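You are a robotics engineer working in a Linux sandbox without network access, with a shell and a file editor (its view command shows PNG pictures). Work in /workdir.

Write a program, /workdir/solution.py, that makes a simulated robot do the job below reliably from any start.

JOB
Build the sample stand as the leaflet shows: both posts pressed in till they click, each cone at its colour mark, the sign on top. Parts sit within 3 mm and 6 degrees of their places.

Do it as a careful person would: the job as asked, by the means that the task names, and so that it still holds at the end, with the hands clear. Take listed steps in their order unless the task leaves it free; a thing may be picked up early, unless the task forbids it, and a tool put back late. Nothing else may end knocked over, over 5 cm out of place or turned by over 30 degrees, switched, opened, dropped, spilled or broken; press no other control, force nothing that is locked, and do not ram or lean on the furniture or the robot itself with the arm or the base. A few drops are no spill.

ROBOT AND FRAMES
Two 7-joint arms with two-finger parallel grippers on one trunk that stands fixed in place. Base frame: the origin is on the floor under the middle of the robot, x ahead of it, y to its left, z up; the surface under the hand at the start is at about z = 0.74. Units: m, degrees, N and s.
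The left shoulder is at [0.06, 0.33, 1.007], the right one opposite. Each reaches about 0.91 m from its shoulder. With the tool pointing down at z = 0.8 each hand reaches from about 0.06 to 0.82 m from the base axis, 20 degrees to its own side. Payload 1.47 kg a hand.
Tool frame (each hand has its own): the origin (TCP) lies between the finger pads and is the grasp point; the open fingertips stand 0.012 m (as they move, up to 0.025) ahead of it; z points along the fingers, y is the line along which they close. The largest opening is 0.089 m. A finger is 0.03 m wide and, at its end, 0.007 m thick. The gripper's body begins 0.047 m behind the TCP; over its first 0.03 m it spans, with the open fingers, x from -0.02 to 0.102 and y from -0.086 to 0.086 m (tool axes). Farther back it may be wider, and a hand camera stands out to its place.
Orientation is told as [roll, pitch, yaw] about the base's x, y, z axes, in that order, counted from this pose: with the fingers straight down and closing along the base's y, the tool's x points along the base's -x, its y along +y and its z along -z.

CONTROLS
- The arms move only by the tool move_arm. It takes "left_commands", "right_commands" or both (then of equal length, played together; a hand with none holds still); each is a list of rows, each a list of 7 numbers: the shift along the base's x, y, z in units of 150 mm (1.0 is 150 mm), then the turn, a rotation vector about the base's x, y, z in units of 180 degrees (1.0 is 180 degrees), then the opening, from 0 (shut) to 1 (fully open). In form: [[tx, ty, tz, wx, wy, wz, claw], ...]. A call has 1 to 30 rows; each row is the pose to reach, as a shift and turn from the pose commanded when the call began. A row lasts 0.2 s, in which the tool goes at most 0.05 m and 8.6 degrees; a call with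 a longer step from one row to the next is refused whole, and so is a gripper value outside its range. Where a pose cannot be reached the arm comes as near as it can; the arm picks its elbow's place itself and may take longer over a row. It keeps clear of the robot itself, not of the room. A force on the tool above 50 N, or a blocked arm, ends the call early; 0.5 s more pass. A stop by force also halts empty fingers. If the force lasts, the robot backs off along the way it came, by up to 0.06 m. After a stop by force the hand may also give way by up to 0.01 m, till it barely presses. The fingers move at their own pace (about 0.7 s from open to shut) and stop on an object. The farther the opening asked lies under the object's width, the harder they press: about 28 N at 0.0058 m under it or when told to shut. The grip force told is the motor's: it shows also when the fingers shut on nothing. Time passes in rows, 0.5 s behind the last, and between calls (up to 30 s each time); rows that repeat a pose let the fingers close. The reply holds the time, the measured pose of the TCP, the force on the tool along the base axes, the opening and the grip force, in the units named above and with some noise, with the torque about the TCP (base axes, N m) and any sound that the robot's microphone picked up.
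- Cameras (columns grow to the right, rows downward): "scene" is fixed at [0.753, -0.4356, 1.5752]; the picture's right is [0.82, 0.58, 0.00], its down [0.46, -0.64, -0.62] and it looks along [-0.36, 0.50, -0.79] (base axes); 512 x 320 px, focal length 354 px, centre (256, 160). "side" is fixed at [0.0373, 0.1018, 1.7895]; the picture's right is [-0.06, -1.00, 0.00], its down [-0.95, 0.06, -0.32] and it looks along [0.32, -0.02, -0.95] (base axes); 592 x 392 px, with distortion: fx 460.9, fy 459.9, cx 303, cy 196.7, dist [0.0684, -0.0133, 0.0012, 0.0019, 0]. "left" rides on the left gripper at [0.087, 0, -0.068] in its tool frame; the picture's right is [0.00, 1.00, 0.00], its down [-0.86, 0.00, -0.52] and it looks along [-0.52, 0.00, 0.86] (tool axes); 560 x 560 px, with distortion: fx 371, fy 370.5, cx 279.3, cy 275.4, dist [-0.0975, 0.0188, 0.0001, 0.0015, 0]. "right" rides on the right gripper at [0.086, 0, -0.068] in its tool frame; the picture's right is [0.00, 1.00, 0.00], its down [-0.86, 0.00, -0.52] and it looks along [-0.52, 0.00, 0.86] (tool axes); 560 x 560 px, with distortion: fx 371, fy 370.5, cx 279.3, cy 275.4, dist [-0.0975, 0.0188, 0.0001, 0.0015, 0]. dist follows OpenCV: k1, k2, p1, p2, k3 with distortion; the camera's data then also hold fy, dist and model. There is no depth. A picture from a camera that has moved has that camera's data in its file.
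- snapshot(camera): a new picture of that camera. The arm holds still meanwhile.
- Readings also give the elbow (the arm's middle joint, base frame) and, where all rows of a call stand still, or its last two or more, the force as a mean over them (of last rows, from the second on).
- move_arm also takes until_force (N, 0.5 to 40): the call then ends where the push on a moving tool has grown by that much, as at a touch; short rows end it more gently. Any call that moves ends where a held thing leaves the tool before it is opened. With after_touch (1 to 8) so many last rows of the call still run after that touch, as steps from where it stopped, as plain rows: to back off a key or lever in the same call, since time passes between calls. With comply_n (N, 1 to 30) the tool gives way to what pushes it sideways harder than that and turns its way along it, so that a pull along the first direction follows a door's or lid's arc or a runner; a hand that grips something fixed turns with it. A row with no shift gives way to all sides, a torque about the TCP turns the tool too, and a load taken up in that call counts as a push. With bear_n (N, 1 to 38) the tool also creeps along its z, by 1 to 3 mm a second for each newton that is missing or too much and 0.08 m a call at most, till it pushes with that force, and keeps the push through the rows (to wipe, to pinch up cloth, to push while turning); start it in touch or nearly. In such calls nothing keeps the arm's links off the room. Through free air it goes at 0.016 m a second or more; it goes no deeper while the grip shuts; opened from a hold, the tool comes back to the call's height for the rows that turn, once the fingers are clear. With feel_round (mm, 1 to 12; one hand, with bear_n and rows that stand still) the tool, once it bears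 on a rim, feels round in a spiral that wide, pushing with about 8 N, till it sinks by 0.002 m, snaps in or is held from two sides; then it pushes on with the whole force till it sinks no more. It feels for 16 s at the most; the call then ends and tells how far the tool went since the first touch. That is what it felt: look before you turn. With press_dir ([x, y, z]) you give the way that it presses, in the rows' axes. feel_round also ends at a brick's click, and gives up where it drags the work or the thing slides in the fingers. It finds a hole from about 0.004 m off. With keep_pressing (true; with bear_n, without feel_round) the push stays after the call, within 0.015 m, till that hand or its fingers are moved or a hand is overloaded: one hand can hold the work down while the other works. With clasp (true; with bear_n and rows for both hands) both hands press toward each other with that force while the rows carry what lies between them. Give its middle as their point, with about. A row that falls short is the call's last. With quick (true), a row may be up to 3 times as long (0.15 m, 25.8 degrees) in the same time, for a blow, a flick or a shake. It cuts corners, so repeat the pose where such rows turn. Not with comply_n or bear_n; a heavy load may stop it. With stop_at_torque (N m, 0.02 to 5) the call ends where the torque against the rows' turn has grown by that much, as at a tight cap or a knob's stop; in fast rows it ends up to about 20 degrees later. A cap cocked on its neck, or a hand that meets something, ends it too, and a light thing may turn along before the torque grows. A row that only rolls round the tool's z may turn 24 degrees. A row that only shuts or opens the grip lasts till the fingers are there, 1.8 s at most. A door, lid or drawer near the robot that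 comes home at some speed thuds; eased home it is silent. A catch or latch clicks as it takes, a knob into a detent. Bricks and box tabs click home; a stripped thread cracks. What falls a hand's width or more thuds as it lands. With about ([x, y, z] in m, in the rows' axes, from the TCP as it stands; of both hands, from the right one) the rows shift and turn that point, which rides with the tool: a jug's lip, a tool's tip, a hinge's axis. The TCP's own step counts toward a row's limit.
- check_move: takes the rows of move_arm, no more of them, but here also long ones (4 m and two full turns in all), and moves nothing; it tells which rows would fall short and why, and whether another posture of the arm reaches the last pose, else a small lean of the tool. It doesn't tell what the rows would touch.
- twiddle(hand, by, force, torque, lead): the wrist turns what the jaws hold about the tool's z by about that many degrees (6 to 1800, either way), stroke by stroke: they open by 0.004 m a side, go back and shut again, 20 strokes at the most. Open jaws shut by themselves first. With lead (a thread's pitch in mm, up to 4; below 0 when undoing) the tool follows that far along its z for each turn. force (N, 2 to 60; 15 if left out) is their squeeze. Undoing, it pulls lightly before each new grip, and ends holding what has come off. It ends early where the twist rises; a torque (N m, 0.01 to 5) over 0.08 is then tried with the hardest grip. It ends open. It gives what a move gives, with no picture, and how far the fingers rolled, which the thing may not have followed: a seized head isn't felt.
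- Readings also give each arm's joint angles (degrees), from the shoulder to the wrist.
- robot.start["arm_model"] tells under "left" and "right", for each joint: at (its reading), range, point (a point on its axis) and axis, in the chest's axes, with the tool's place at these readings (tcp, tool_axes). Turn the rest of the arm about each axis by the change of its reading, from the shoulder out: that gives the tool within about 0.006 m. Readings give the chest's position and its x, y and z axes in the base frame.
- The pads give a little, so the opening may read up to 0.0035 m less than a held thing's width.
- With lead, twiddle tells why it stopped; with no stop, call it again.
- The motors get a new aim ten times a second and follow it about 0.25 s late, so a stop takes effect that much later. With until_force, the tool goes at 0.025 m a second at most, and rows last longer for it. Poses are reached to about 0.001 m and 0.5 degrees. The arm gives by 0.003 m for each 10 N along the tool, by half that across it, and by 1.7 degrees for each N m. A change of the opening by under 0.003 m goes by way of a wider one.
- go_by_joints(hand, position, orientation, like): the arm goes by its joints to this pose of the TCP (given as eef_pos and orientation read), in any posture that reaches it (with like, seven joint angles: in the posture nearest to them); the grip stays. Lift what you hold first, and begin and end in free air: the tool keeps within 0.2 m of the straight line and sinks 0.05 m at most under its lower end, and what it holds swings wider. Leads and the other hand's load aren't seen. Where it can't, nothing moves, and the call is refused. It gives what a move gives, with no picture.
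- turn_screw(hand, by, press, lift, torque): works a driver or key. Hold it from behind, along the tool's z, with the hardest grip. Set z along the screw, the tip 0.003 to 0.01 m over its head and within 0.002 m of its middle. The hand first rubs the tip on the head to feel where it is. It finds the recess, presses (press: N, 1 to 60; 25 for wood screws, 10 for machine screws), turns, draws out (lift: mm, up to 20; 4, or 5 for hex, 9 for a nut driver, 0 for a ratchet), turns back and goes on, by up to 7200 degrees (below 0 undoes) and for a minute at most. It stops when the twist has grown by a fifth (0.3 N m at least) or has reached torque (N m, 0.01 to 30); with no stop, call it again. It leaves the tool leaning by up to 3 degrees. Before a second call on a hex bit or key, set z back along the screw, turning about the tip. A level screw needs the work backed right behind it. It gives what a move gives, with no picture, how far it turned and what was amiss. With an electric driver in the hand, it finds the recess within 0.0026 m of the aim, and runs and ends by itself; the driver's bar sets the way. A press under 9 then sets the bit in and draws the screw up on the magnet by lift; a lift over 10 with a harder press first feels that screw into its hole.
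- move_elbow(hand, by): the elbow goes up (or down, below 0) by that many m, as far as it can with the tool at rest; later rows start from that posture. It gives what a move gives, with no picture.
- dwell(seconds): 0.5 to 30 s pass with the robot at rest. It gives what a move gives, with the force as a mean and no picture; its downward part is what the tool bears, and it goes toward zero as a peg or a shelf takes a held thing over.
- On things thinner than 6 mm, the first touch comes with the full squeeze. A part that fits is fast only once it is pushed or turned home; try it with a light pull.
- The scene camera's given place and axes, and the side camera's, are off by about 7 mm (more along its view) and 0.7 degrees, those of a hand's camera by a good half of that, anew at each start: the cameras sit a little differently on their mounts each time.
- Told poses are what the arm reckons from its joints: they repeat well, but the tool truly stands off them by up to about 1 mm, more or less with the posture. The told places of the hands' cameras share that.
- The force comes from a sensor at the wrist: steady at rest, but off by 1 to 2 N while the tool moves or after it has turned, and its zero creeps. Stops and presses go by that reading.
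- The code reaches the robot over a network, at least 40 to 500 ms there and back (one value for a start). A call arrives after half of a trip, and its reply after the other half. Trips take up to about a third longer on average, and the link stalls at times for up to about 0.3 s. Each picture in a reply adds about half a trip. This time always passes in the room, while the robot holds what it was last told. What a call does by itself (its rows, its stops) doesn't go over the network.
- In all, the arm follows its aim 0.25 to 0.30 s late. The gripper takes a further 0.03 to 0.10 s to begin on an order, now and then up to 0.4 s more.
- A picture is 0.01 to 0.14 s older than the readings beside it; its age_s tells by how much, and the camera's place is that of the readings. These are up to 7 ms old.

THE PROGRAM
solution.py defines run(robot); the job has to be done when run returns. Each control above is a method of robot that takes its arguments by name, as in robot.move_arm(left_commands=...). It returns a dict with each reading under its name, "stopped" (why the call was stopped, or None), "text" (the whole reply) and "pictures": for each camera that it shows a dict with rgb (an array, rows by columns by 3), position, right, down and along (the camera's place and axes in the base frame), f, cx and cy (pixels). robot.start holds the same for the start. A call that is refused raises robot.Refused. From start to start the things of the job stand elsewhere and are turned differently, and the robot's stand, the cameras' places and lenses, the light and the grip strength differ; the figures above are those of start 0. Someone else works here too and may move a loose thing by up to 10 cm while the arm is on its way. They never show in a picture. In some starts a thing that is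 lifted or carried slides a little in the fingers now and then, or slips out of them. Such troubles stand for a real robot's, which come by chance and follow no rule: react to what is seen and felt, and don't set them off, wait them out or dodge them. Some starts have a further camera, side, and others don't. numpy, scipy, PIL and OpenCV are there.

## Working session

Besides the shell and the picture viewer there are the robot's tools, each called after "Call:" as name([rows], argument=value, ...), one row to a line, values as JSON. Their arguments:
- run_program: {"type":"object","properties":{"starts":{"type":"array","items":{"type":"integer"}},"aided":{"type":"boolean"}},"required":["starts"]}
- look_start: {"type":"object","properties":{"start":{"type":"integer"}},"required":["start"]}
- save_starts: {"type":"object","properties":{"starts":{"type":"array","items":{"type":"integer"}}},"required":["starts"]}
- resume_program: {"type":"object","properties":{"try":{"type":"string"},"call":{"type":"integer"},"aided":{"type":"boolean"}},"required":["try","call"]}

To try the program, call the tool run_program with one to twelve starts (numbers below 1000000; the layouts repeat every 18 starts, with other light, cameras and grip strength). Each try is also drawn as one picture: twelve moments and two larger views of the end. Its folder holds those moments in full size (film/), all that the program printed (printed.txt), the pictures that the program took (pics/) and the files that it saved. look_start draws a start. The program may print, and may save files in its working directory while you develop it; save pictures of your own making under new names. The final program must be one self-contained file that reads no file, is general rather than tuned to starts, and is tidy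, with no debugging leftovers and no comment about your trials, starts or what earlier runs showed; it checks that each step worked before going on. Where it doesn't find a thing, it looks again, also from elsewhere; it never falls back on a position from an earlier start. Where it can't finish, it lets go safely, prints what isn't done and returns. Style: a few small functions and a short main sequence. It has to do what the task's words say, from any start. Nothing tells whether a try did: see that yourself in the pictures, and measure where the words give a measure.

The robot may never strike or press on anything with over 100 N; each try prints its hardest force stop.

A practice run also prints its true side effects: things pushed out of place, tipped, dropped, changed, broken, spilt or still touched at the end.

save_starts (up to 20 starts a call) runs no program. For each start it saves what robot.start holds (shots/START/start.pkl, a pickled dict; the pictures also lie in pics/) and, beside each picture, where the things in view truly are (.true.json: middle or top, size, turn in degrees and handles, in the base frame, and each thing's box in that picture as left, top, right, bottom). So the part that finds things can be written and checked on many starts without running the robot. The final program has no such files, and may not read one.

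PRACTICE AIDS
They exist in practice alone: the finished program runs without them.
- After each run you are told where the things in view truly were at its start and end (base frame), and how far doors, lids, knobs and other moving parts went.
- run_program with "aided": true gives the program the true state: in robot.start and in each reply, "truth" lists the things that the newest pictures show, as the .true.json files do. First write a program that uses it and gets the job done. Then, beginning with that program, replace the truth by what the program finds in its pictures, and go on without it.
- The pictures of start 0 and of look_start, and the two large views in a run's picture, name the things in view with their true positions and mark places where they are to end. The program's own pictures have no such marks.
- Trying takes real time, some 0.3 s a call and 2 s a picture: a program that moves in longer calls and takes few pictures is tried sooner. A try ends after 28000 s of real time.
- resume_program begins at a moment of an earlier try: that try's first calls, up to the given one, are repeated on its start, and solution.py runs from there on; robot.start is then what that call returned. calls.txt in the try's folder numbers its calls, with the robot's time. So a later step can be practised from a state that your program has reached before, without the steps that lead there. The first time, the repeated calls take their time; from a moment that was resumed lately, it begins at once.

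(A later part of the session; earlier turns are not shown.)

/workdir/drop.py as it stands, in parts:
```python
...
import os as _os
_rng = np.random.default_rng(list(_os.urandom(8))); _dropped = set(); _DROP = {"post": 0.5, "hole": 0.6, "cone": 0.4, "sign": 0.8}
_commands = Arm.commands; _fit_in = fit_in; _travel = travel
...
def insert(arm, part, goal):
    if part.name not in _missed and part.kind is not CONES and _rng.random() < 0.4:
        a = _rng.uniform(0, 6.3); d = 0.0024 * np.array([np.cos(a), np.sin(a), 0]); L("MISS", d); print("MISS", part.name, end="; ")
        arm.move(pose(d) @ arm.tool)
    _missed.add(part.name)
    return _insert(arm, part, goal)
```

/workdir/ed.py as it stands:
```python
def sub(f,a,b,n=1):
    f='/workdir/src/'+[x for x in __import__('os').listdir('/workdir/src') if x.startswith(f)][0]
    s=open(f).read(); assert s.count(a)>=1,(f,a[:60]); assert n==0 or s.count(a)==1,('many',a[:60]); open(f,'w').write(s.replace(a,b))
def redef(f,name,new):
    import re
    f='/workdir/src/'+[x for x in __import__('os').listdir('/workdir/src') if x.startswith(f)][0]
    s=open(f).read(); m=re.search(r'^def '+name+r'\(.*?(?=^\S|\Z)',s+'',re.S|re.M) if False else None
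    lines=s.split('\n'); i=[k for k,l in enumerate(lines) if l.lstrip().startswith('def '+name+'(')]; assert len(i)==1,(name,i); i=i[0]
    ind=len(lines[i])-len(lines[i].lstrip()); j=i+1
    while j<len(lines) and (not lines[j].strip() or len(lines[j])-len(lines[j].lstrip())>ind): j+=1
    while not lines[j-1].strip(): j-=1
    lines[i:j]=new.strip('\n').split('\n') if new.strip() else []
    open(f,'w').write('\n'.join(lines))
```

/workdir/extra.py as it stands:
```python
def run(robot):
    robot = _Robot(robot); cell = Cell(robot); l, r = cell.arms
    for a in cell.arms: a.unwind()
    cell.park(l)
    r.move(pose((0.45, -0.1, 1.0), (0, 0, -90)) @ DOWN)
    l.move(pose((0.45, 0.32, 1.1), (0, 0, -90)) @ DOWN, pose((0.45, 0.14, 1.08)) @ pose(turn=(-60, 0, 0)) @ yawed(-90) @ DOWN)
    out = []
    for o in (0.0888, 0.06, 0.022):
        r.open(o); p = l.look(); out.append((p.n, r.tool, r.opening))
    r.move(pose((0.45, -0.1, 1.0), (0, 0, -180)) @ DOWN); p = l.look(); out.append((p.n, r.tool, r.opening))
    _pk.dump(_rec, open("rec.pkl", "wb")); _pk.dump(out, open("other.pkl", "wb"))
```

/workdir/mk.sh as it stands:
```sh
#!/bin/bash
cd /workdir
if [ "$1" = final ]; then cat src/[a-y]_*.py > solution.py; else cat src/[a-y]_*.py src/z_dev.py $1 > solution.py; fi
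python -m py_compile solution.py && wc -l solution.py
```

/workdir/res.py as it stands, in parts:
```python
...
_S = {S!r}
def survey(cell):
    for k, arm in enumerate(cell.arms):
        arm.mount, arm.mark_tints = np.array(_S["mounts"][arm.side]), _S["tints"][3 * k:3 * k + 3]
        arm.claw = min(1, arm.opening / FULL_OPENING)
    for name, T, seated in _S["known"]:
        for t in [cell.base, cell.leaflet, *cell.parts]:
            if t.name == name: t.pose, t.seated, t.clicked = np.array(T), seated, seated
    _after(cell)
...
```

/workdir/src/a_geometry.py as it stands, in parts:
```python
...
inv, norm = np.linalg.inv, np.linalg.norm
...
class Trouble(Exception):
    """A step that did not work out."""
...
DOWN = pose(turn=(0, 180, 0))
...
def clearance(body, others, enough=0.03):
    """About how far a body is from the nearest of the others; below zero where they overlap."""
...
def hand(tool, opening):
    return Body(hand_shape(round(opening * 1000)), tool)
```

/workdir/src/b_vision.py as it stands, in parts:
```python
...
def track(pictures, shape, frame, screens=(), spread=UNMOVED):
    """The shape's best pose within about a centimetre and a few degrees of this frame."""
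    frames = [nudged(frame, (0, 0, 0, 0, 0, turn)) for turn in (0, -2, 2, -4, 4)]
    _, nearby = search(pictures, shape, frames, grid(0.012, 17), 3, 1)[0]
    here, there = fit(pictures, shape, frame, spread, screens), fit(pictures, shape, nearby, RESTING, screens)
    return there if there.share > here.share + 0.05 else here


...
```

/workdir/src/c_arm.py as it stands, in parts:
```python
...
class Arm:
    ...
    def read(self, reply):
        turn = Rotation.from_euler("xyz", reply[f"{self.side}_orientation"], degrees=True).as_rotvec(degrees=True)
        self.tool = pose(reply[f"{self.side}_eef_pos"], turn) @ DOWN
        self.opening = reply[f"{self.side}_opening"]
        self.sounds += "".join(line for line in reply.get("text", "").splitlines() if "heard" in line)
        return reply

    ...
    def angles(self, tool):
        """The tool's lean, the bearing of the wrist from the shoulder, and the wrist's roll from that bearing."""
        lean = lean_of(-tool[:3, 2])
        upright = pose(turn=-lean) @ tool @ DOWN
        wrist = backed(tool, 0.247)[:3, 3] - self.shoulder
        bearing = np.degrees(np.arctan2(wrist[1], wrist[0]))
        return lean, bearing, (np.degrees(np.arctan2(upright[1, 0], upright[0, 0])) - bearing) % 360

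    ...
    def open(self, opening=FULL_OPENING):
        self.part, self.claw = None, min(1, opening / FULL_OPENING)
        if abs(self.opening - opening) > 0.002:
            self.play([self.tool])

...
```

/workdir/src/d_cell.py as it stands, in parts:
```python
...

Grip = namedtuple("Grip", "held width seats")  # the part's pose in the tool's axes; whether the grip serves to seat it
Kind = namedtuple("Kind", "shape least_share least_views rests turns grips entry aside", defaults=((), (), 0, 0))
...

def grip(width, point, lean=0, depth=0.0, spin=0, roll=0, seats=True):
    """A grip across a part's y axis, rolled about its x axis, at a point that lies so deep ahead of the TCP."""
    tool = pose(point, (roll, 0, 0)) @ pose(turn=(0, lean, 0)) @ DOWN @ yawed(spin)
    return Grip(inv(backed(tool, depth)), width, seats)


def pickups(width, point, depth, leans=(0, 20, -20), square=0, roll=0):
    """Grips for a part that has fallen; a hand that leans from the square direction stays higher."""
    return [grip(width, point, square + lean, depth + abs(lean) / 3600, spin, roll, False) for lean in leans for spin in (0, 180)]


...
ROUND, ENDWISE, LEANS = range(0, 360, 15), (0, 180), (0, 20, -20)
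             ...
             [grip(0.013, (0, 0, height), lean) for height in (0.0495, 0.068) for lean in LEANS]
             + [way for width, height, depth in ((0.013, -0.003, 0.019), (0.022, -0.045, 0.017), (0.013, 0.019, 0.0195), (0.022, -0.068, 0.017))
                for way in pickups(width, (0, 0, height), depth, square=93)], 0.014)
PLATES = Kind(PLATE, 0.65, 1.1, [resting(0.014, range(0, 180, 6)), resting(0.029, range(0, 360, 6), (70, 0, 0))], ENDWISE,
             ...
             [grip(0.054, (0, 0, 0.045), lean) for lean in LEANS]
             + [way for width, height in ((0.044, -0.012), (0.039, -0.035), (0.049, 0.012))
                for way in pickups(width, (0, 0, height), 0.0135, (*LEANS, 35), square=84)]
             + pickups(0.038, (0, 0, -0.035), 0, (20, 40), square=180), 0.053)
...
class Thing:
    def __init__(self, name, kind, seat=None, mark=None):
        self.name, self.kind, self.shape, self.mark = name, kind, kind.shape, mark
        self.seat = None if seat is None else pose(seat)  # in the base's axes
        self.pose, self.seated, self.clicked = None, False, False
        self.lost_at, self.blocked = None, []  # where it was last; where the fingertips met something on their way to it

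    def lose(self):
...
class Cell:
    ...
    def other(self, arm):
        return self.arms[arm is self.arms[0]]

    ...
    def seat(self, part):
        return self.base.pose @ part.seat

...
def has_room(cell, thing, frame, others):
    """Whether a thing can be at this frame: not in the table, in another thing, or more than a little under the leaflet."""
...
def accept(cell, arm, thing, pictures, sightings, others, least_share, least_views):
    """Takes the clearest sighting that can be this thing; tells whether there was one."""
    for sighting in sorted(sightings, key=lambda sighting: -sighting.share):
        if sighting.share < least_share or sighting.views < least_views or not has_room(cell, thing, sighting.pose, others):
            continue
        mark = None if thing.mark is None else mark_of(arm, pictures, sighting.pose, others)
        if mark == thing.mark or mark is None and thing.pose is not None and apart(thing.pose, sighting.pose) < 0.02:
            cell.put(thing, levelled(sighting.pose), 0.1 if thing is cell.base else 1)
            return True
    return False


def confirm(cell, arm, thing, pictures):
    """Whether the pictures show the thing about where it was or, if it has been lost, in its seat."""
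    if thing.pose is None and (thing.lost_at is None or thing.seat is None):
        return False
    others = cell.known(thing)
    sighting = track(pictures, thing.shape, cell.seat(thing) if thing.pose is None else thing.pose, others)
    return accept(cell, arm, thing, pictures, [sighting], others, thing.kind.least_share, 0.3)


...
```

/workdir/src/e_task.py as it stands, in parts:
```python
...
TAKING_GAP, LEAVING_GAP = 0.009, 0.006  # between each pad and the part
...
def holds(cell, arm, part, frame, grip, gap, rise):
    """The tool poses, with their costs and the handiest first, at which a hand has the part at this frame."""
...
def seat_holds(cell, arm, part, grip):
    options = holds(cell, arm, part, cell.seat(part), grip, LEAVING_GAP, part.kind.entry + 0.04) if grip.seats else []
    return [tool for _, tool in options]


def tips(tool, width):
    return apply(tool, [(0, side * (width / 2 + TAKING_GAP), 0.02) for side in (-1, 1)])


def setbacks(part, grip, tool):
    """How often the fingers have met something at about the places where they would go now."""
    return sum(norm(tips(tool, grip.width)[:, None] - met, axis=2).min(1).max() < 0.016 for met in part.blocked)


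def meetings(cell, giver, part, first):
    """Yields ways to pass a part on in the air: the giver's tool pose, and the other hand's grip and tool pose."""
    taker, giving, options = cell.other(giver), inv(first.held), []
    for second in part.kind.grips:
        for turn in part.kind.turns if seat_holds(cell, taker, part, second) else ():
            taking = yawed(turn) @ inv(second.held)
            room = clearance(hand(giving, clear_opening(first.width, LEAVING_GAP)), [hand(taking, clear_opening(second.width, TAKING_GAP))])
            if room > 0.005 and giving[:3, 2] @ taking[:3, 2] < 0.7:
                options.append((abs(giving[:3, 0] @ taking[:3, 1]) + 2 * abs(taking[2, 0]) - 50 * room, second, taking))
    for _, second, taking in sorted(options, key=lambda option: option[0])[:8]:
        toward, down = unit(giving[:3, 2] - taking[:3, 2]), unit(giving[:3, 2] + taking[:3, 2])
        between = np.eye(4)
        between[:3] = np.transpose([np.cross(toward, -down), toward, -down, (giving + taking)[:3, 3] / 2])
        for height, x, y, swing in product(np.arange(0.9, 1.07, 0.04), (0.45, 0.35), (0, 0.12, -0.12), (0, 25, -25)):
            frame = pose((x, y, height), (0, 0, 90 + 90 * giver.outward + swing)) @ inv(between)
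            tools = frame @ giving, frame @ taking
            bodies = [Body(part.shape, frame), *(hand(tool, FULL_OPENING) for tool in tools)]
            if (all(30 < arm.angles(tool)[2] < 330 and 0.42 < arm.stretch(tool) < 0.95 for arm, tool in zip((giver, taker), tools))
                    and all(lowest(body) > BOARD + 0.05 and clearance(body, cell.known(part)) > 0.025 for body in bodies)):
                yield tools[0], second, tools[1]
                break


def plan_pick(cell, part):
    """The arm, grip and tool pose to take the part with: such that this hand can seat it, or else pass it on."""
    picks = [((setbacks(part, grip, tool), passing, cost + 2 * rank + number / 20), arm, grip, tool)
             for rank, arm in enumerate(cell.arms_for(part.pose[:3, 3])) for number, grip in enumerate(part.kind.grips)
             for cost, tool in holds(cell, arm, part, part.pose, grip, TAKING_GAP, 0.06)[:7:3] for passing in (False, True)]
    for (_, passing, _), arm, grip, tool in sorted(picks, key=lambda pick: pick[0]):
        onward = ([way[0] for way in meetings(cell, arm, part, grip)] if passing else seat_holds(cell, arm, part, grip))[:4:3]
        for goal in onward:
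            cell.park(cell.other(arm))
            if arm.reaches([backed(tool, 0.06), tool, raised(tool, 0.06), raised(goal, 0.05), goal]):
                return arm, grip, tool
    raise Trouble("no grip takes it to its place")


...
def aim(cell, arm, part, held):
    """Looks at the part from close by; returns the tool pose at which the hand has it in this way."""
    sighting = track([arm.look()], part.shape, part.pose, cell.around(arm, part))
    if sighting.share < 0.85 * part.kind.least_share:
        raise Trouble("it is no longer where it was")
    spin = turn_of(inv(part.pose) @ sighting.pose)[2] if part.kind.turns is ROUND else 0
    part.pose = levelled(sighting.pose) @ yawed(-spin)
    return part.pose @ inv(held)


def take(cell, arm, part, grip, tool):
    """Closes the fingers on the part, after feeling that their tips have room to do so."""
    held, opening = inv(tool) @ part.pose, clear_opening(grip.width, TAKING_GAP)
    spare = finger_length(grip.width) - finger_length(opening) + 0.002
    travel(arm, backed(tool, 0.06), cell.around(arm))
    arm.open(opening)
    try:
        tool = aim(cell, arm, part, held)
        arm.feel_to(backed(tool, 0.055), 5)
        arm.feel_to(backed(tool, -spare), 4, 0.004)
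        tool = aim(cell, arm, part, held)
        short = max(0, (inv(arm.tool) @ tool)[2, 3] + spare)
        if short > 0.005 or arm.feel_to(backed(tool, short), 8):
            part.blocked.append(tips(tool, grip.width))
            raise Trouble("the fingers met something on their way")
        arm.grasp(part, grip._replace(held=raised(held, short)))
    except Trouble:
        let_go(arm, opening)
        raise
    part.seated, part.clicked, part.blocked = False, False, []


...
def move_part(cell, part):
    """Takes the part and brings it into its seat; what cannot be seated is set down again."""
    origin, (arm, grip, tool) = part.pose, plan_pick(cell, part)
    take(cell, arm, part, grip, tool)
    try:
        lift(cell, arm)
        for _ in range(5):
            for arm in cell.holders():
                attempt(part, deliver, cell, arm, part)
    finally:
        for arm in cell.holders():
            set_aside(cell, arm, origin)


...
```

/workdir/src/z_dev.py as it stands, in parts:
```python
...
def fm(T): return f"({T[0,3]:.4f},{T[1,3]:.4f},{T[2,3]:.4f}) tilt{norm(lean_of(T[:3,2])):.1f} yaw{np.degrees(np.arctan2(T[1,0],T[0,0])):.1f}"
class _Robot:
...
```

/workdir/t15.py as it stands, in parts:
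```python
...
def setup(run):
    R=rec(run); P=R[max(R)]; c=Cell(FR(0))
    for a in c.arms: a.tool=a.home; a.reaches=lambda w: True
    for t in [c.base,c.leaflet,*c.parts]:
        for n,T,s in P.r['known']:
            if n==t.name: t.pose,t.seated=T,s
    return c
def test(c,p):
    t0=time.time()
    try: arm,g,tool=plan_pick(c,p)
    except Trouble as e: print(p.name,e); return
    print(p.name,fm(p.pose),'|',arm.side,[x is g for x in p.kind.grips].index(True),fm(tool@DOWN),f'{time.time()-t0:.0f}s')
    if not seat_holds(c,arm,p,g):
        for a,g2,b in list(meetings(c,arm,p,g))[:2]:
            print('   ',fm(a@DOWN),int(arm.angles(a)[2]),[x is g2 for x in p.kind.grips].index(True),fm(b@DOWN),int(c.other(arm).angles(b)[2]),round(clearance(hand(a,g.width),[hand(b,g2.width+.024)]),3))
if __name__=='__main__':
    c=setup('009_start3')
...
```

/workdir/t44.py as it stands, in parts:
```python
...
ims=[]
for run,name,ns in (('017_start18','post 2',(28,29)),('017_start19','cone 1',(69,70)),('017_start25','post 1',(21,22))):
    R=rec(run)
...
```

View /workdir/v/a.png

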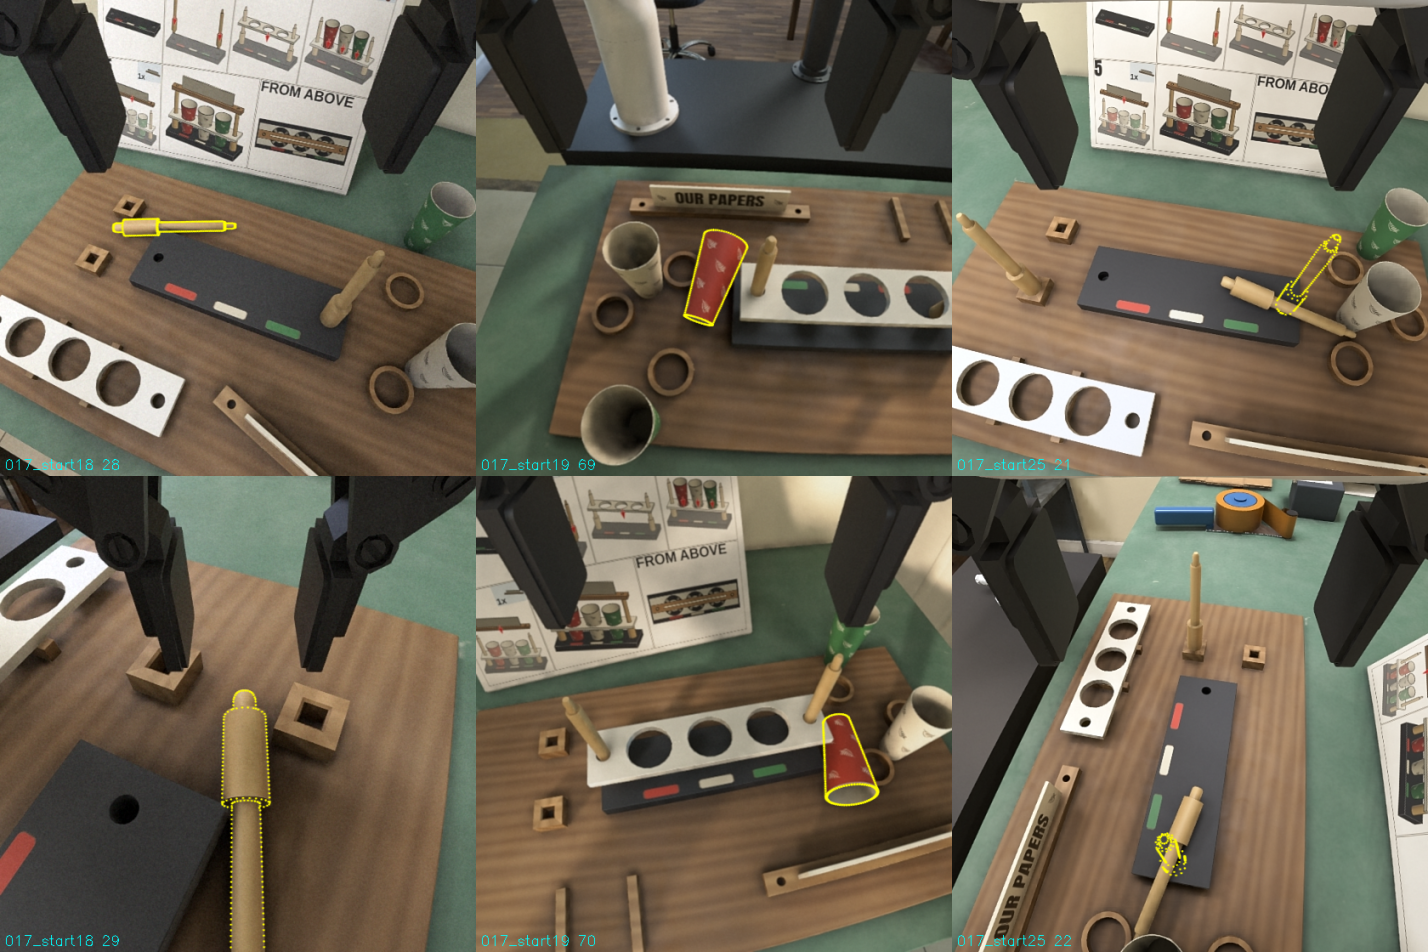

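```bash
cd /workdir && cat > e5.py <<'EOF'
from ed import *
sub('d','''"held width seats")  # the part's pose in the tool's axes; whether the grip serves to seat it''','''"held width passes")  # the part's pose in the tool's axes; hand-overs needed before it can be seated''')
sub('d','roll=0, seats=True):','roll=0, passes=0):')
sub('d','width, seats)','width, passes)')
sub('d','square=0, roll=0):','square=0, roll=0, passes=1):')
sub('d','spin, roll, False) for','spin, roll, passes) for')
sub('d','''             + [way for width, height, depth in ((0.013, -0.003, 0.019), (0.022, -0.045, 0.017), (0.013, 0.019, 0.0195), (0.022, -0.068, 0.017))
                for way in pickups(width, (0, 0, height), depth, square=93)], 0.014)''','''             + [way for height in (-0.003, 0.019, 0.042, 0.065) for way in pickups(0.013, (0, 0, height), 0.019 + height / 40, square=93, passes=1 + (height > 0.03))]
             + [way for height in (-0.045, -0.068) for way in pickups(0.022, (0, 0, height), 0.017, square=93)], 0.014)''')
sub('d','''             + [way for width, height in ((0.044, -0.012), (0.039, -0.035), (0.049, 0.012))
                for way in pickups(width, (0, 0, height), 0.0135, (*LEANS, 35), square=84)]''','''             + [way for height in (-0.012, -0.035, -0.052, 0.012, 0.035, 0.052) for way in
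                pickups(min(0.055, 0.047 + 0.22 * height), (0, 0, height), 0.0135, (*LEANS, 35, -35), square=84, passes=1 + (height > 0.03))]''')
sub('d','''        self.lost_at, self.blocked = None, []  # where it was last; where the fingertips met something on their way to it''','''        self.lost_at, self.blocked = None, []  # where it was last; where the fingertips met something on their way to it
        self.doubt = 0  # grows with each sighting that a closer look does not bear out''')
sub('d','''        if sighting.share < least_share or sighting.views < least_views or not has_room(cell, thing, sighting.pose, others):
            continue''','''        if (sighting.share < least_share + thing.doubt or sighting.views < least_views
                or not has_room(cell, thing, sighting.pose, others)):
            continue''')
sub('d','''    sighting = track(pictures, thing.shape, cell.seat(thing) if thing.pose is None else thing.pose, others)
    return accept(cell, arm, thing, pictures, [sighting], others, thing.kind.least_share, 0.3)''','''    frame, least_share = (cell.seat(thing), 0.55) if thing.pose is None else (thing.pose, thing.kind.least_share)
    return accept(cell, arm, thing, pictures, [track(pictures, thing.shape, frame, others)], others, least_share, 0.3)''')
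sub('e','''        raise Trouble("it is no longer where it was")''','''        part.doubt = min(0.12, part.doubt + 0.04)
        raise Trouble("it is no longer where it was")''')
sub('e','part.seated, part.clicked, part.blocked = False, False, []','part.clicked, part.blocked, part.doubt = False, [], 0')
sub('e','''    options = holds(cell, arm, part, cell.seat(part), grip, LEAVING_GAP, part.kind.entry + 0.04) if grip.seats else []''','''    options = [] if grip.passes else holds(cell, arm, part, cell.seat(part), grip, LEAVING_GAP, part.kind.entry + 0.04)''')
sub('e','''        for turn in part.kind.turns if seat_holds(cell, taker, part, second) else ():''','''        for turn in part.kind.turns if 0 < second.passes < first.passes or seat_holds(cell, taker, part, second) else ():''')
sub('e','''options.append((abs(giving''','''options.append((3 * second.passes + abs(giving''')
sub('e','(setbacks(part, grip, tool), passing, cost + 2 * rank + number / 20)','(setbacks(part, grip, tool), max(passing, grip.passes), cost + 2 * rank + number / 20)')
sub('e','[:7:3] for passing in (False, True)]','[:7:3] for passing in {bool(grip.passes), True}]')
sub('e','for _ in range(5):','for _ in range(6):')
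EOF
python e5.py; cat > t43.py <<'EOF'
from t15 import *
def chain(c,p):
    t0=time.time()
    try: arm,g,tool=plan_pick(c,p)
    except Trouble as e: print(p.name,e,f'{time.time()-t0:.0f}s'); return
    ix=lambda g:[x is g for x in p.kind.grips].index(True)
    print(p.name,fm(p.pose),'|',arm.side,ix(g),g.passes,inv(g.held)[:3,3].round(3),fm(tool@DOWN),f'{time.time()-t0:.0f}s'); r=(tool,g)
    while not seat_holds(c,arm,p,g):
        a,g2,b=next(meetings(c,arm,p,g))
        print('   ',fm(a@DOWN),int(arm.angles(a)[2]),'->',ix(g2),g2.passes,inv(g2.held)[:3,3].round(3),fm(b@DOWN),int(c.other(arm).angles(b)[2]),round(clearance(hand(a,g.width),[hand(b,g2.width+.018)]),3)); arm,g=c.other(arm),g2
    return r
if __name__=='__main__':
    c=setup('017_start18'); p=c.posts[1]
    for k in range(4):
        t,g=chain(c,p); p.blocked.append(tips(t,g.width))
    c=setup('017_start19'); p=c.cones[0]; chain(c,p)
EOF
python t43.py; grep -h "insert -> True" -B12 runs/01[347]*/log.txt | awk '/track_held ->/{k=$6} /insert -> True/{if(k=="CONE") print}' | sed 's/.*off//; s/[][]//g' | python -c "
import sys,numpy as np
a=np.loadtxt(sys.stdin); print(len(a),a.mean(0).round(2),a.std(0).round(2))
m=a[:,:2]+np.c_[-a[:,4],a[:,3]]*np.radians(1)*45; print(np.sort(np.linalg.norm(m,axis=1)).round(1))"
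```

```text
post 2 (0.4900,0.2349,0.7625) tilt92.9 yaw114.47 | left 36 1 [ 0.017  0.    -0.069] (0.4621,0.2969,0.7830) tilt0.1 yaw114.17 2s
    (0.4500,0.1688,0.9054) tilt46.5 yaw90.00 87 -> 0 0 [0.   0.   0.05] (0.4500,0.0712,0.9746) tilt46.5 yaw90.00 60 0.03
post 2 (0.4900,0.2349,0.7625) tilt92.9 yaw114.47 | left 32 1 [ 0.021  0.    -0.054] (0.4684,0.2830,0.7860) tilt20.1 yaw114.18 2s
    (0.4500,0.1688,0.9201) tilt56.5 yaw90.00 83 -> 0 0 [0.   0.   0.05] (0.4500,0.0712,0.9599) tilt56.5 yaw90.00 63 0.03
post 2 (0.4900,0.2349,0.7625) tilt92.9 yaw114.47 | left 24 2 [0.021 0.    0.064] (0.5165,0.1757,0.7799) tilt0.1 yaw114.17 2s
    (0.4500,0.1479,0.9461) tilt77.0 yaw-90.00 261 -> 9 1 [ 0.023 -0.    -0.013] (0.4500,0.0921,1.0139) tilt77.0 yaw-90.00 245 0.03
    (0.4500,-0.0398,0.9672) tilt56.5 yaw90.00 77 -> 3 0 [-0.     0.     0.068] (0.4500,0.0398,0.9928) tilt56.5 yaw90.00 102 0.03
post 2 (0.4900,0.2349,0.7625) tilt92.9 yaw114.47 | left 22 2 [0.024 0.    0.049] (0.5107,0.1887,0.7845) tilt19.9 yaw114.17 2s
    (0.4500,0.1589,0.9792) tilt87.0 yaw-90.00 259 -> 32 1 [ 0.021  0.    -0.054] (0.4500,0.0811,1.0608) tilt87.0 yaw90.00 67 0.03
    (0.4500,-0.0488,0.9601) tilt56.5 yaw-90.00 259 -> 0 0 [0.   0.   0.05] (0.4500,0.0488,0.9999) tilt56.5 yaw-90.00 280 0.03
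cone 1 (0.4019,-0.1819,0.7751) tilt82.9 yaw165.08 | right 53 2 [0.013 0.    0.053] (0.3523,-0.1685,0.7950) tilt1.1 yaw-15.06 5s
    (0.4647,-0.0316,0.9478) tilt58.0 yaw115.00 102 -> 63 1 [-0.002  0.    -0.04 ] (0.4353,0.0316,1.0122) tilt58.0 yaw115.00 135 0.03
    (0.4500,0.1621,0.9735) tilt80.0 yaw-90.00 259 -> 0 0 [0.    0.    0.045] (0.4500,0.0779,0.9865) tilt80.0 yaw-90.00 247 0.03
43 [ 0.02  0.13 -0.33 -0.02 -0.03 -0.03] [0.48 0.54 0.73 0.17 0.13 0.17]
[0.  0.1 0.1 0.1 0.2 0.2 0.3 0.3 0.3 0.4 0.4 0.4 0.4 0.4 0.5 0.5 0.5 0.5
 0.5 0.6 0.6 0.6 0.7 0.7 0.7 0.7 0.8 0.8 0.8 0.8 0.8 0.8 1.  1.  1.  1.1
 1.1 1.1 1.2 1.2 1.3 1.3 1.5]
```

```bash
cd /workdir && python res.py 017_start18 84 '
_m2 = mount
def mount(cell, part):
    if part.kind is not POSTS: raise Trouble("enough")
    _m2(cell, part)'
```

```text
1260 solution.py
picture 29 [('post 1', True)]
```

Call:
resume_program(try="017_start18", call=84)

```text
start 18: the program ran to its end; ended at 207 s after 0 calls; force stops 0; side effects: none; picture: runs/018_start18/film.png
truly, at the start (base frame, m): white hole plate middle [0.29, 0.26, 0.768], turned -90.0 degrees; red sample cone middle [0.444, -0.27, 0.761], turned -160.0 degrees; cream sample cone middle [0.415, -0.102, 0.802], turned 120.0 degrees; green sample cone middle [0.599, -0.086, 0.79], turned -110.0 degrees; header sign middle [0.279, -0.019, 0.778], turned 71.0 degrees; wooden post middle [0.405, 0.31, 0.835], turned -90.0 degrees; wooden post middle [0.495, 0.31, 0.835], turned -90.0 degrees; slate stand base middle [0.435, 0.12, 0.762], turned -90.0 degrees; sample kit board middle [0.405, 0.12, 0.754], turned -90.0 degrees; stand leaflet middle [0.724, 0.243, 0.873], turned -85.0 degrees; blue tape gun middle [0.399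, 0.729, 0.769], turned 10.0 degrees
truly, at the end (base frame, m): white hole plate middle [0.29, 0.26, 0.768], turned -90.0 degrees; red sample cone middle [0.444, -0.27, 0.761], turned -160.0 degrees; cream sample cone middle [0.415, -0.102, 0.802], turned 120.0 degrees; green sample cone middle [0.599, -0.086, 0.79], turned -110.0 degrees; header sign middle [0.279, -0.019, 0.778], turned 71.0 degrees; wooden post middle [0.49, 0.234, 0.762], turned 40.0 degrees; wooden post middle [0.435, 0.012, 0.84], turned -131.0 degrees; slate stand base middle [0.435, 0.12, 0.762], turned -90.0 degrees; sample kit board middle [0.405, 0.12, 0.754], turned -90.0 degrees; stand leaflet middle [0.724, 0.243, 0.873], turned -85.0 degrees
Traceback (most recent call last):
  File "solution.py", line 1238, in run
    try: _run(_Robot(robot))
         ~~~~^^^^^^^^^^^^^^^
  File "solution.py", line 1155, in run
    cell = Cell(robot)
  File "solution.py", line 1226, in _ci
    def _ci(s, r): _cell_init(s, r); _st["cell"] = s
                   ~~~~~~~~~~^^^^^^
  File "solution.py", line 698, in __init__
    self.arms = [Arm(robot, "left"), Arm(robot, "right")]
                                     ~~~^^^^^^^^^^^^^^^^
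  File "solution.py", line 508, in __init__
    told = self.read(robot.start)["pictures"][side]
           ~~~~~~~~~~~~~~~~~~~~~~~~~~~~~~~~~~^^^^^^
KeyError: 'right'

calls 0 pictures 0 clock 0 cpu 0
```

```bash
cd /workdir && python res.py 017_start19 248 '
_m2 = mount
def mount(cell, part):
    if part.name == "cone 2": raise Trouble("enough")
    _m2(cell, part)'
```

```text
1260 solution.py
picture 70 [('post 1', True), ('post 2', True), ('hole plate', True)]
```

Call:
resume_program(try="017_start19", call=248)

```text
start 19: the program ran to its end; ended at 562 s after 0 calls; force stops 0; side effects: none; picture: runs/019_start19/film.png
truly, at the start (base frame, m): white hole plate middle [0.29, 0.11, 0.768], turned -90.0 degrees; red sample cone middle [0.469, -0.361, 0.79], turned -24.0 degrees; cream sample cone middle [0.406, -0.26, 0.802], turned 36.0 degrees; green sample cone middle [0.557, -0.242, 0.802], turned -5.0 degrees; header sign middle [0.29, -0.18, 0.778], turned -90.0 degrees; wooden post middle [0.405, 0.16, 0.835], turned -90.0 degrees; wooden post middle [0.495, 0.16, 0.835], turned -90.0 degrees; slate stand base middle [0.435, -0.03, 0.762], turned -90.0 degrees; sample kit board middle [0.405, -0.03, 0.754], turned -90.0 degrees
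truly, at the end (base frame, m): white hole plate middle [0.434, -0.028, 0.821], turned -90.0 degrees; red sample cone middle [0.403, -0.182, 0.775], turned -99.0 degrees; cream sample cone middle [0.406, -0.26, 0.802], turned 36.0 degrees; green sample cone middle [0.557, -0.242, 0.802], turned -5.0 degrees; header sign middle [0.29, -0.18, 0.778], turned -90.0 degrees; wooden post middle [0.435, 0.079, 0.84], turned -52.0 degrees; wooden post middle [0.435, -0.137, 0.84], turned -130.0 degrees; slate stand base middle [0.435, -0.029, 0.762], turned -90.0 degrees; sample kit board middle [0.405, -0.03, 0.754], turned -90.0 degrees; blue tape gun middle [0.399, 0.579, 0.769], turned 10.0 degrees; stand leaflet middle [0.727, 0.079, 0.873], turned -85.0 degrees
Traceback (most recent call last):
  File "solution.py", line 1238, in run
    try: _run(_Robot(robot))
         ~~~~^^^^^^^^^^^^^^^
  File "solution.py", line 1155, in run
    cell = Cell(robot)
  File "solution.py", line 1226, in _ci
    def _ci(s, r): _cell_init(s, r); _st["cell"] = s
                   ~~~~~~~~~~^^^^^^
  File "solution.py", line 698, in __init__
    self.arms = [Arm(robot, "left"), Arm(robot, "right")]
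                 ~~~^^^^^^^^^^^^^^^
  File "solution.py", line 508, in __init__
    told = self.read(robot.start)["pictures"][side]
           ~~~~~~~~~~~~~~~~~~~~~~~~~~~~~~~~~~^^^^^^
KeyError: 'left'

calls 0 pictures 0 clock 0 cpu 1
```

```bash
cd /workdir && python res.py 017_start25 50 '
def _after(cell): cell.posts[0].pose = None; cell.posts[0].lost_at = np.array([0.44, -0.06, 0.87])
_m2 = mount
def mount(cell, part):
    if part.name == "post 2": raise Trouble("enough")
    _m2(cell, part)'
```

```text
1261 solution.py
picture 19 []
```

Call:
resume_program(try="017_start25", call=50)

```text
start 25: the program ran to its end; ended at 131 s after 0 calls; force stops 0; side effects: none; picture: runs/020_start25/film.png
truly, at the start (base frame, m): white hole plate middle [0.29, 0.16, 0.768], turned -90.0 degrees; red sample cone middle [0.474, -0.329, 0.79], turned -110.0 degrees; cream sample cone middle [0.44, -0.175, 0.802], turned -56.0 degrees; green sample cone middle [0.545, -0.209, 0.802], turned -55.0 degrees; header sign middle [0.29, -0.13, 0.778], turned -90.0 degrees; wooden post middle [0.405, 0.21, 0.835], turned -90.0 degrees; wooden post middle [0.495, 0.21, 0.835], turned -90.0 degrees; slate stand base middle [0.435, 0.02, 0.762], turned -90.0 degrees; sample kit board middle [0.405, 0.02, 0.754], turned -90.0 degrees; stand leaflet middle [0.774, 0.029, 0.873], turned -90.0 degrees; blue tape gun middle [0.399, 0.629, 0.769], turned 10.0 degrees
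truly, at the end (base frame, m): white hole plate middle [0.29, 0.16, 0.768], turned -90.0 degrees; red sample cone middle [0.474, -0.329, 0.79], turned -110.0 degrees; cream sample cone middle [0.44, -0.175, 0.802], turned -56.0 degrees; green sample cone middle [0.545, -0.209, 0.802], turned -55.0 degrees; header sign middle [0.29, -0.13, 0.778], turned -90.0 degrees; wooden post middle [0.405, 0.21, 0.835], turned -90.0 degrees; wooden post middle [0.431, -0.093, 0.78], turned 79.0 degrees; slate stand base middle [0.435, 0.02, 0.762], turned -90.0 degrees; sample kit board middle [0.405, 0.02, 0.754], turned -90.0 degrees; stand leaflet middle [0.774, 0.029, 0.873], turned -90.0 degrees
Traceback (most recent call last):
  File "solution.py", line 1238, in run
    try: _run(_Robot(robot))
         ~~~~^^^^^^^^^^^^^^^
  File "solution.py", line 1155, in run
    cell = Cell(robot)
  File "solution.py", line 1226, in _ci
    def _ci(s, r): _cell_init(s, r); _st["cell"] = s
                   ~~~~~~~~~~^^^^^^
  File "solution.py", line 698, in __init__
    self.arms = [Arm(robot, "left"), Arm(robot, "right")]
                 ~~~^^^^^^^^^^^^^^^
  File "solution.py", line 508, in __init__
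    told = self.read(robot.start)["pictures"][side]
           ~~~~~~~~~~~~~~~~~~~~~~~~~~~~~~~~~~^^^^^^
KeyError: 'left'

calls 0 pictures 0 clock 0 cpu 0
```

```bash
cd /workdir && ls runs | tail -4 && python - <<'EOF'
s=open('res.py').read()
s=s.replace("def survey(cell):\n","""_ri = _Robot.__init__
def _ri2(s, r):
    _ri(s, r); fake = dict(right=(1, 0, 0), down=(0, 1, 0), along=(0, 0, 1), position=(0, 0, 0))
    s.start = {{**r.start, "pictures": dict(left=fake, right=fake)}}
_Robot.__init__ = _ri2
def survey(cell):
""",1)
open('res.py','w').write(s)
EOF
python res.py 017_start18 84 '
_m2 = mount
def mount(cell, part):
    if part.kind is not POSTS: raise Trouble("enough")
    _m2(cell, part)'
```

```text
017_start25
018_start18
019_start19
020_start25
1265 solution.py
picture 29 [('post 1', True)]
```

Call:
resume_program(try="017_start18", call=84)

```text
start 18: the program ran to its end; ended at 385 s after 88 calls; force stops 0; side effects: none; picture: runs/021_start18/film.png
truly, at the start (base frame, m): white hole plate middle [0.29, 0.26, 0.768], turned -90.0 degrees; red sample cone middle [0.444, -0.27, 0.761], turned -160.0 degrees; cream sample cone middle [0.415, -0.102, 0.802], turned 120.0 degrees; green sample cone middle [0.599, -0.086, 0.79], turned -110.0 degrees; header sign middle [0.279, -0.019, 0.778], turned 71.0 degrees; wooden post middle [0.405, 0.31, 0.835], turned -90.0 degrees; wooden post middle [0.495, 0.31, 0.835], turned -90.0 degrees; slate stand base middle [0.435, 0.12, 0.762], turned -90.0 degrees; sample kit board middle [0.405, 0.12, 0.754], turned -90.0 degrees; stand leaflet middle [0.724, 0.243, 0.873], turned -85.0 degrees; blue tape gun middle [0.399, 0.729, 0.769], turned 10.0 degrees
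truly, at the end (base frame, m): white hole plate middle [0.29, 0.26, 0.768], turned -90.0 degrees; red sample cone middle [0.444, -0.27, 0.761], turned -160.0 degrees; cream sample cone middle [0.415, -0.102, 0.802], turned 120.0 degrees; green sample cone middle [0.599, -0.086, 0.79], turned -110.0 degrees; header sign middle [0.279, -0.019, 0.778], turned 71.0 degrees; wooden post middle [0.435, 0.228, 0.84], turned 101.0 degrees; wooden post middle [0.435, 0.012, 0.84], turned -131.0 degrees; blue tape gun middle [0.399, 0.729, 0.769], turned 10.0 degrees
post 2: the fingers met something on their way
post 2: the fingers met something on their way
Stopped: enough. Not in place: hole plate, cone 1, cone 2, cone 3, sign
calls 88 pictures 22 clock 384.6 cpu 14
```

```bash
cd /workdir && python res.py 017_start19 248 '
_m2 = mount
def mount(cell, part):
    if part.name == "cone 2": raise Trouble("enough")
    _m2(cell, part)'
```

```text
1265 solution.py
picture 70 [('post 1', True), ('post 2', True), ('hole plate', True)]
```

Call:
resume_program(try="017_start19", call=248)

```text
start 19: the program ran to its end; ended at 695 s after 64 calls; force stops 0; side effects: none; picture: runs/022_start19/film.png
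truly, at the start (base frame, m): white hole plate middle [0.29, 0.11, 0.768], turned -90.0 degrees; red sample cone middle [0.469, -0.361, 0.79], turned -24.0 degrees; cream sample cone middle [0.406, -0.26, 0.802], turned 36.0 degrees; green sample cone middle [0.557, -0.242, 0.802], turned -5.0 degrees; header sign middle [0.29, -0.18, 0.778], turned -90.0 degrees; wooden post middle [0.405, 0.16, 0.835], turned -90.0 degrees; wooden post middle [0.495, 0.16, 0.835], turned -90.0 degrees; slate stand base middle [0.435, -0.03, 0.762], turned -90.0 degrees; sample kit board middle [0.405, -0.03, 0.754], turned -90.0 degrees
truly, at the end (base frame, m): white hole plate middle [0.434, -0.028, 0.821], turned -90.0 degrees; red sample cone middle [0.435, 0.033, 0.822], turned -142.0 degrees; cream sample cone middle [0.406, -0.26, 0.802], turned 36.0 degrees; green sample cone middle [0.557, -0.242, 0.802], turned -5.0 degrees; header sign middle [0.29, -0.18, 0.778], turned -90.0 degrees; wooden post middle [0.435, 0.079, 0.84], turned -52.0 degrees; wooden post middle [0.435, -0.137, 0.84], turned -130.0 degrees; blue tape gun middle [0.399, 0.579, 0.769], turned 10.0 degrees
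Stopped: enough. Not in place: cone 2, cone 3, sign
calls 64 pictures 14 clock 694.7 cpu 11
```

```bash
cd /workdir && python res.py 017_start25 50 '
def _after(cell): cell.posts[0].pose = None; cell.posts[0].lost_at = np.array([0.44, -0.06, 0.87])
_m2 = mount
def mount(cell, part):
    if part.name == "post 2": raise Trouble("enough")
    _m2(cell, part)'
```

```text
1266 solution.py
picture 19 []
```

Call:
resume_program(try="017_start25", call=50)

```text
start 25: the program ran to its end; ended at 265 s after 47 calls; force stops 0; side effects: none; picture: runs/023_start25/film.png
truly, at the start (base frame, m): white hole plate middle [0.29, 0.16, 0.768], turned -90.0 degrees; red sample cone middle [0.474, -0.329, 0.79], turned -110.0 degrees; cream sample cone middle [0.44, -0.175, 0.802], turned -56.0 degrees; green sample cone middle [0.545, -0.209, 0.802], turned -55.0 degrees; header sign middle [0.29, -0.13, 0.778], turned -90.0 degrees; wooden post middle [0.405, 0.21, 0.835], turned -90.0 degrees; wooden post middle [0.495, 0.21, 0.835], turned -90.0 degrees; slate stand base middle [0.435, 0.02, 0.762], turned -90.0 degrees; sample kit board middle [0.405, 0.02, 0.754], turned -90.0 degrees; stand leaflet middle [0.774, 0.029, 0.873], turned -90.0 degrees; blue tape gun middle [0.399, 0.629, 0.769], turned 10.0 degrees
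truly, at the end (base frame, m): white hole plate middle [0.29, 0.16, 0.768], turned -90.0 degrees; red sample cone middle [0.474, -0.329, 0.79], turned -110.0 degrees; cream sample cone middle [0.44, -0.175, 0.802], turned -56.0 degrees; green sample cone middle [0.545, -0.209, 0.802], turned -55.0 degrees; header sign middle [0.29, -0.13, 0.778], turned -90.0 degrees; wooden post middle [0.435, -0.088, 0.84], turned -65.0 degrees; blue tape gun middle [0.399, 0.629, 0.769], turned 10.0 degrees
Stopped: enough. Not in place: post 2, hole plate, cone 1, cone 2, cone 3, sign
calls 47 pictures 13 clock 265.4 cpu 56
```

```bash
cd /workdir && cp -r src src_024 && sed -i 's/"post": 0.5, "hole": 0.6, "cone": 0.4, "sign": 0.8/"post": 0.4, "hole": 0.7, "cone": 0.55, "sign": 0.9/; s/_rng.random() < 0.4:/_rng.random() < 0.15:/' drop.py && ./mk.sh drop.py
```

```text
1268 solution.py
```

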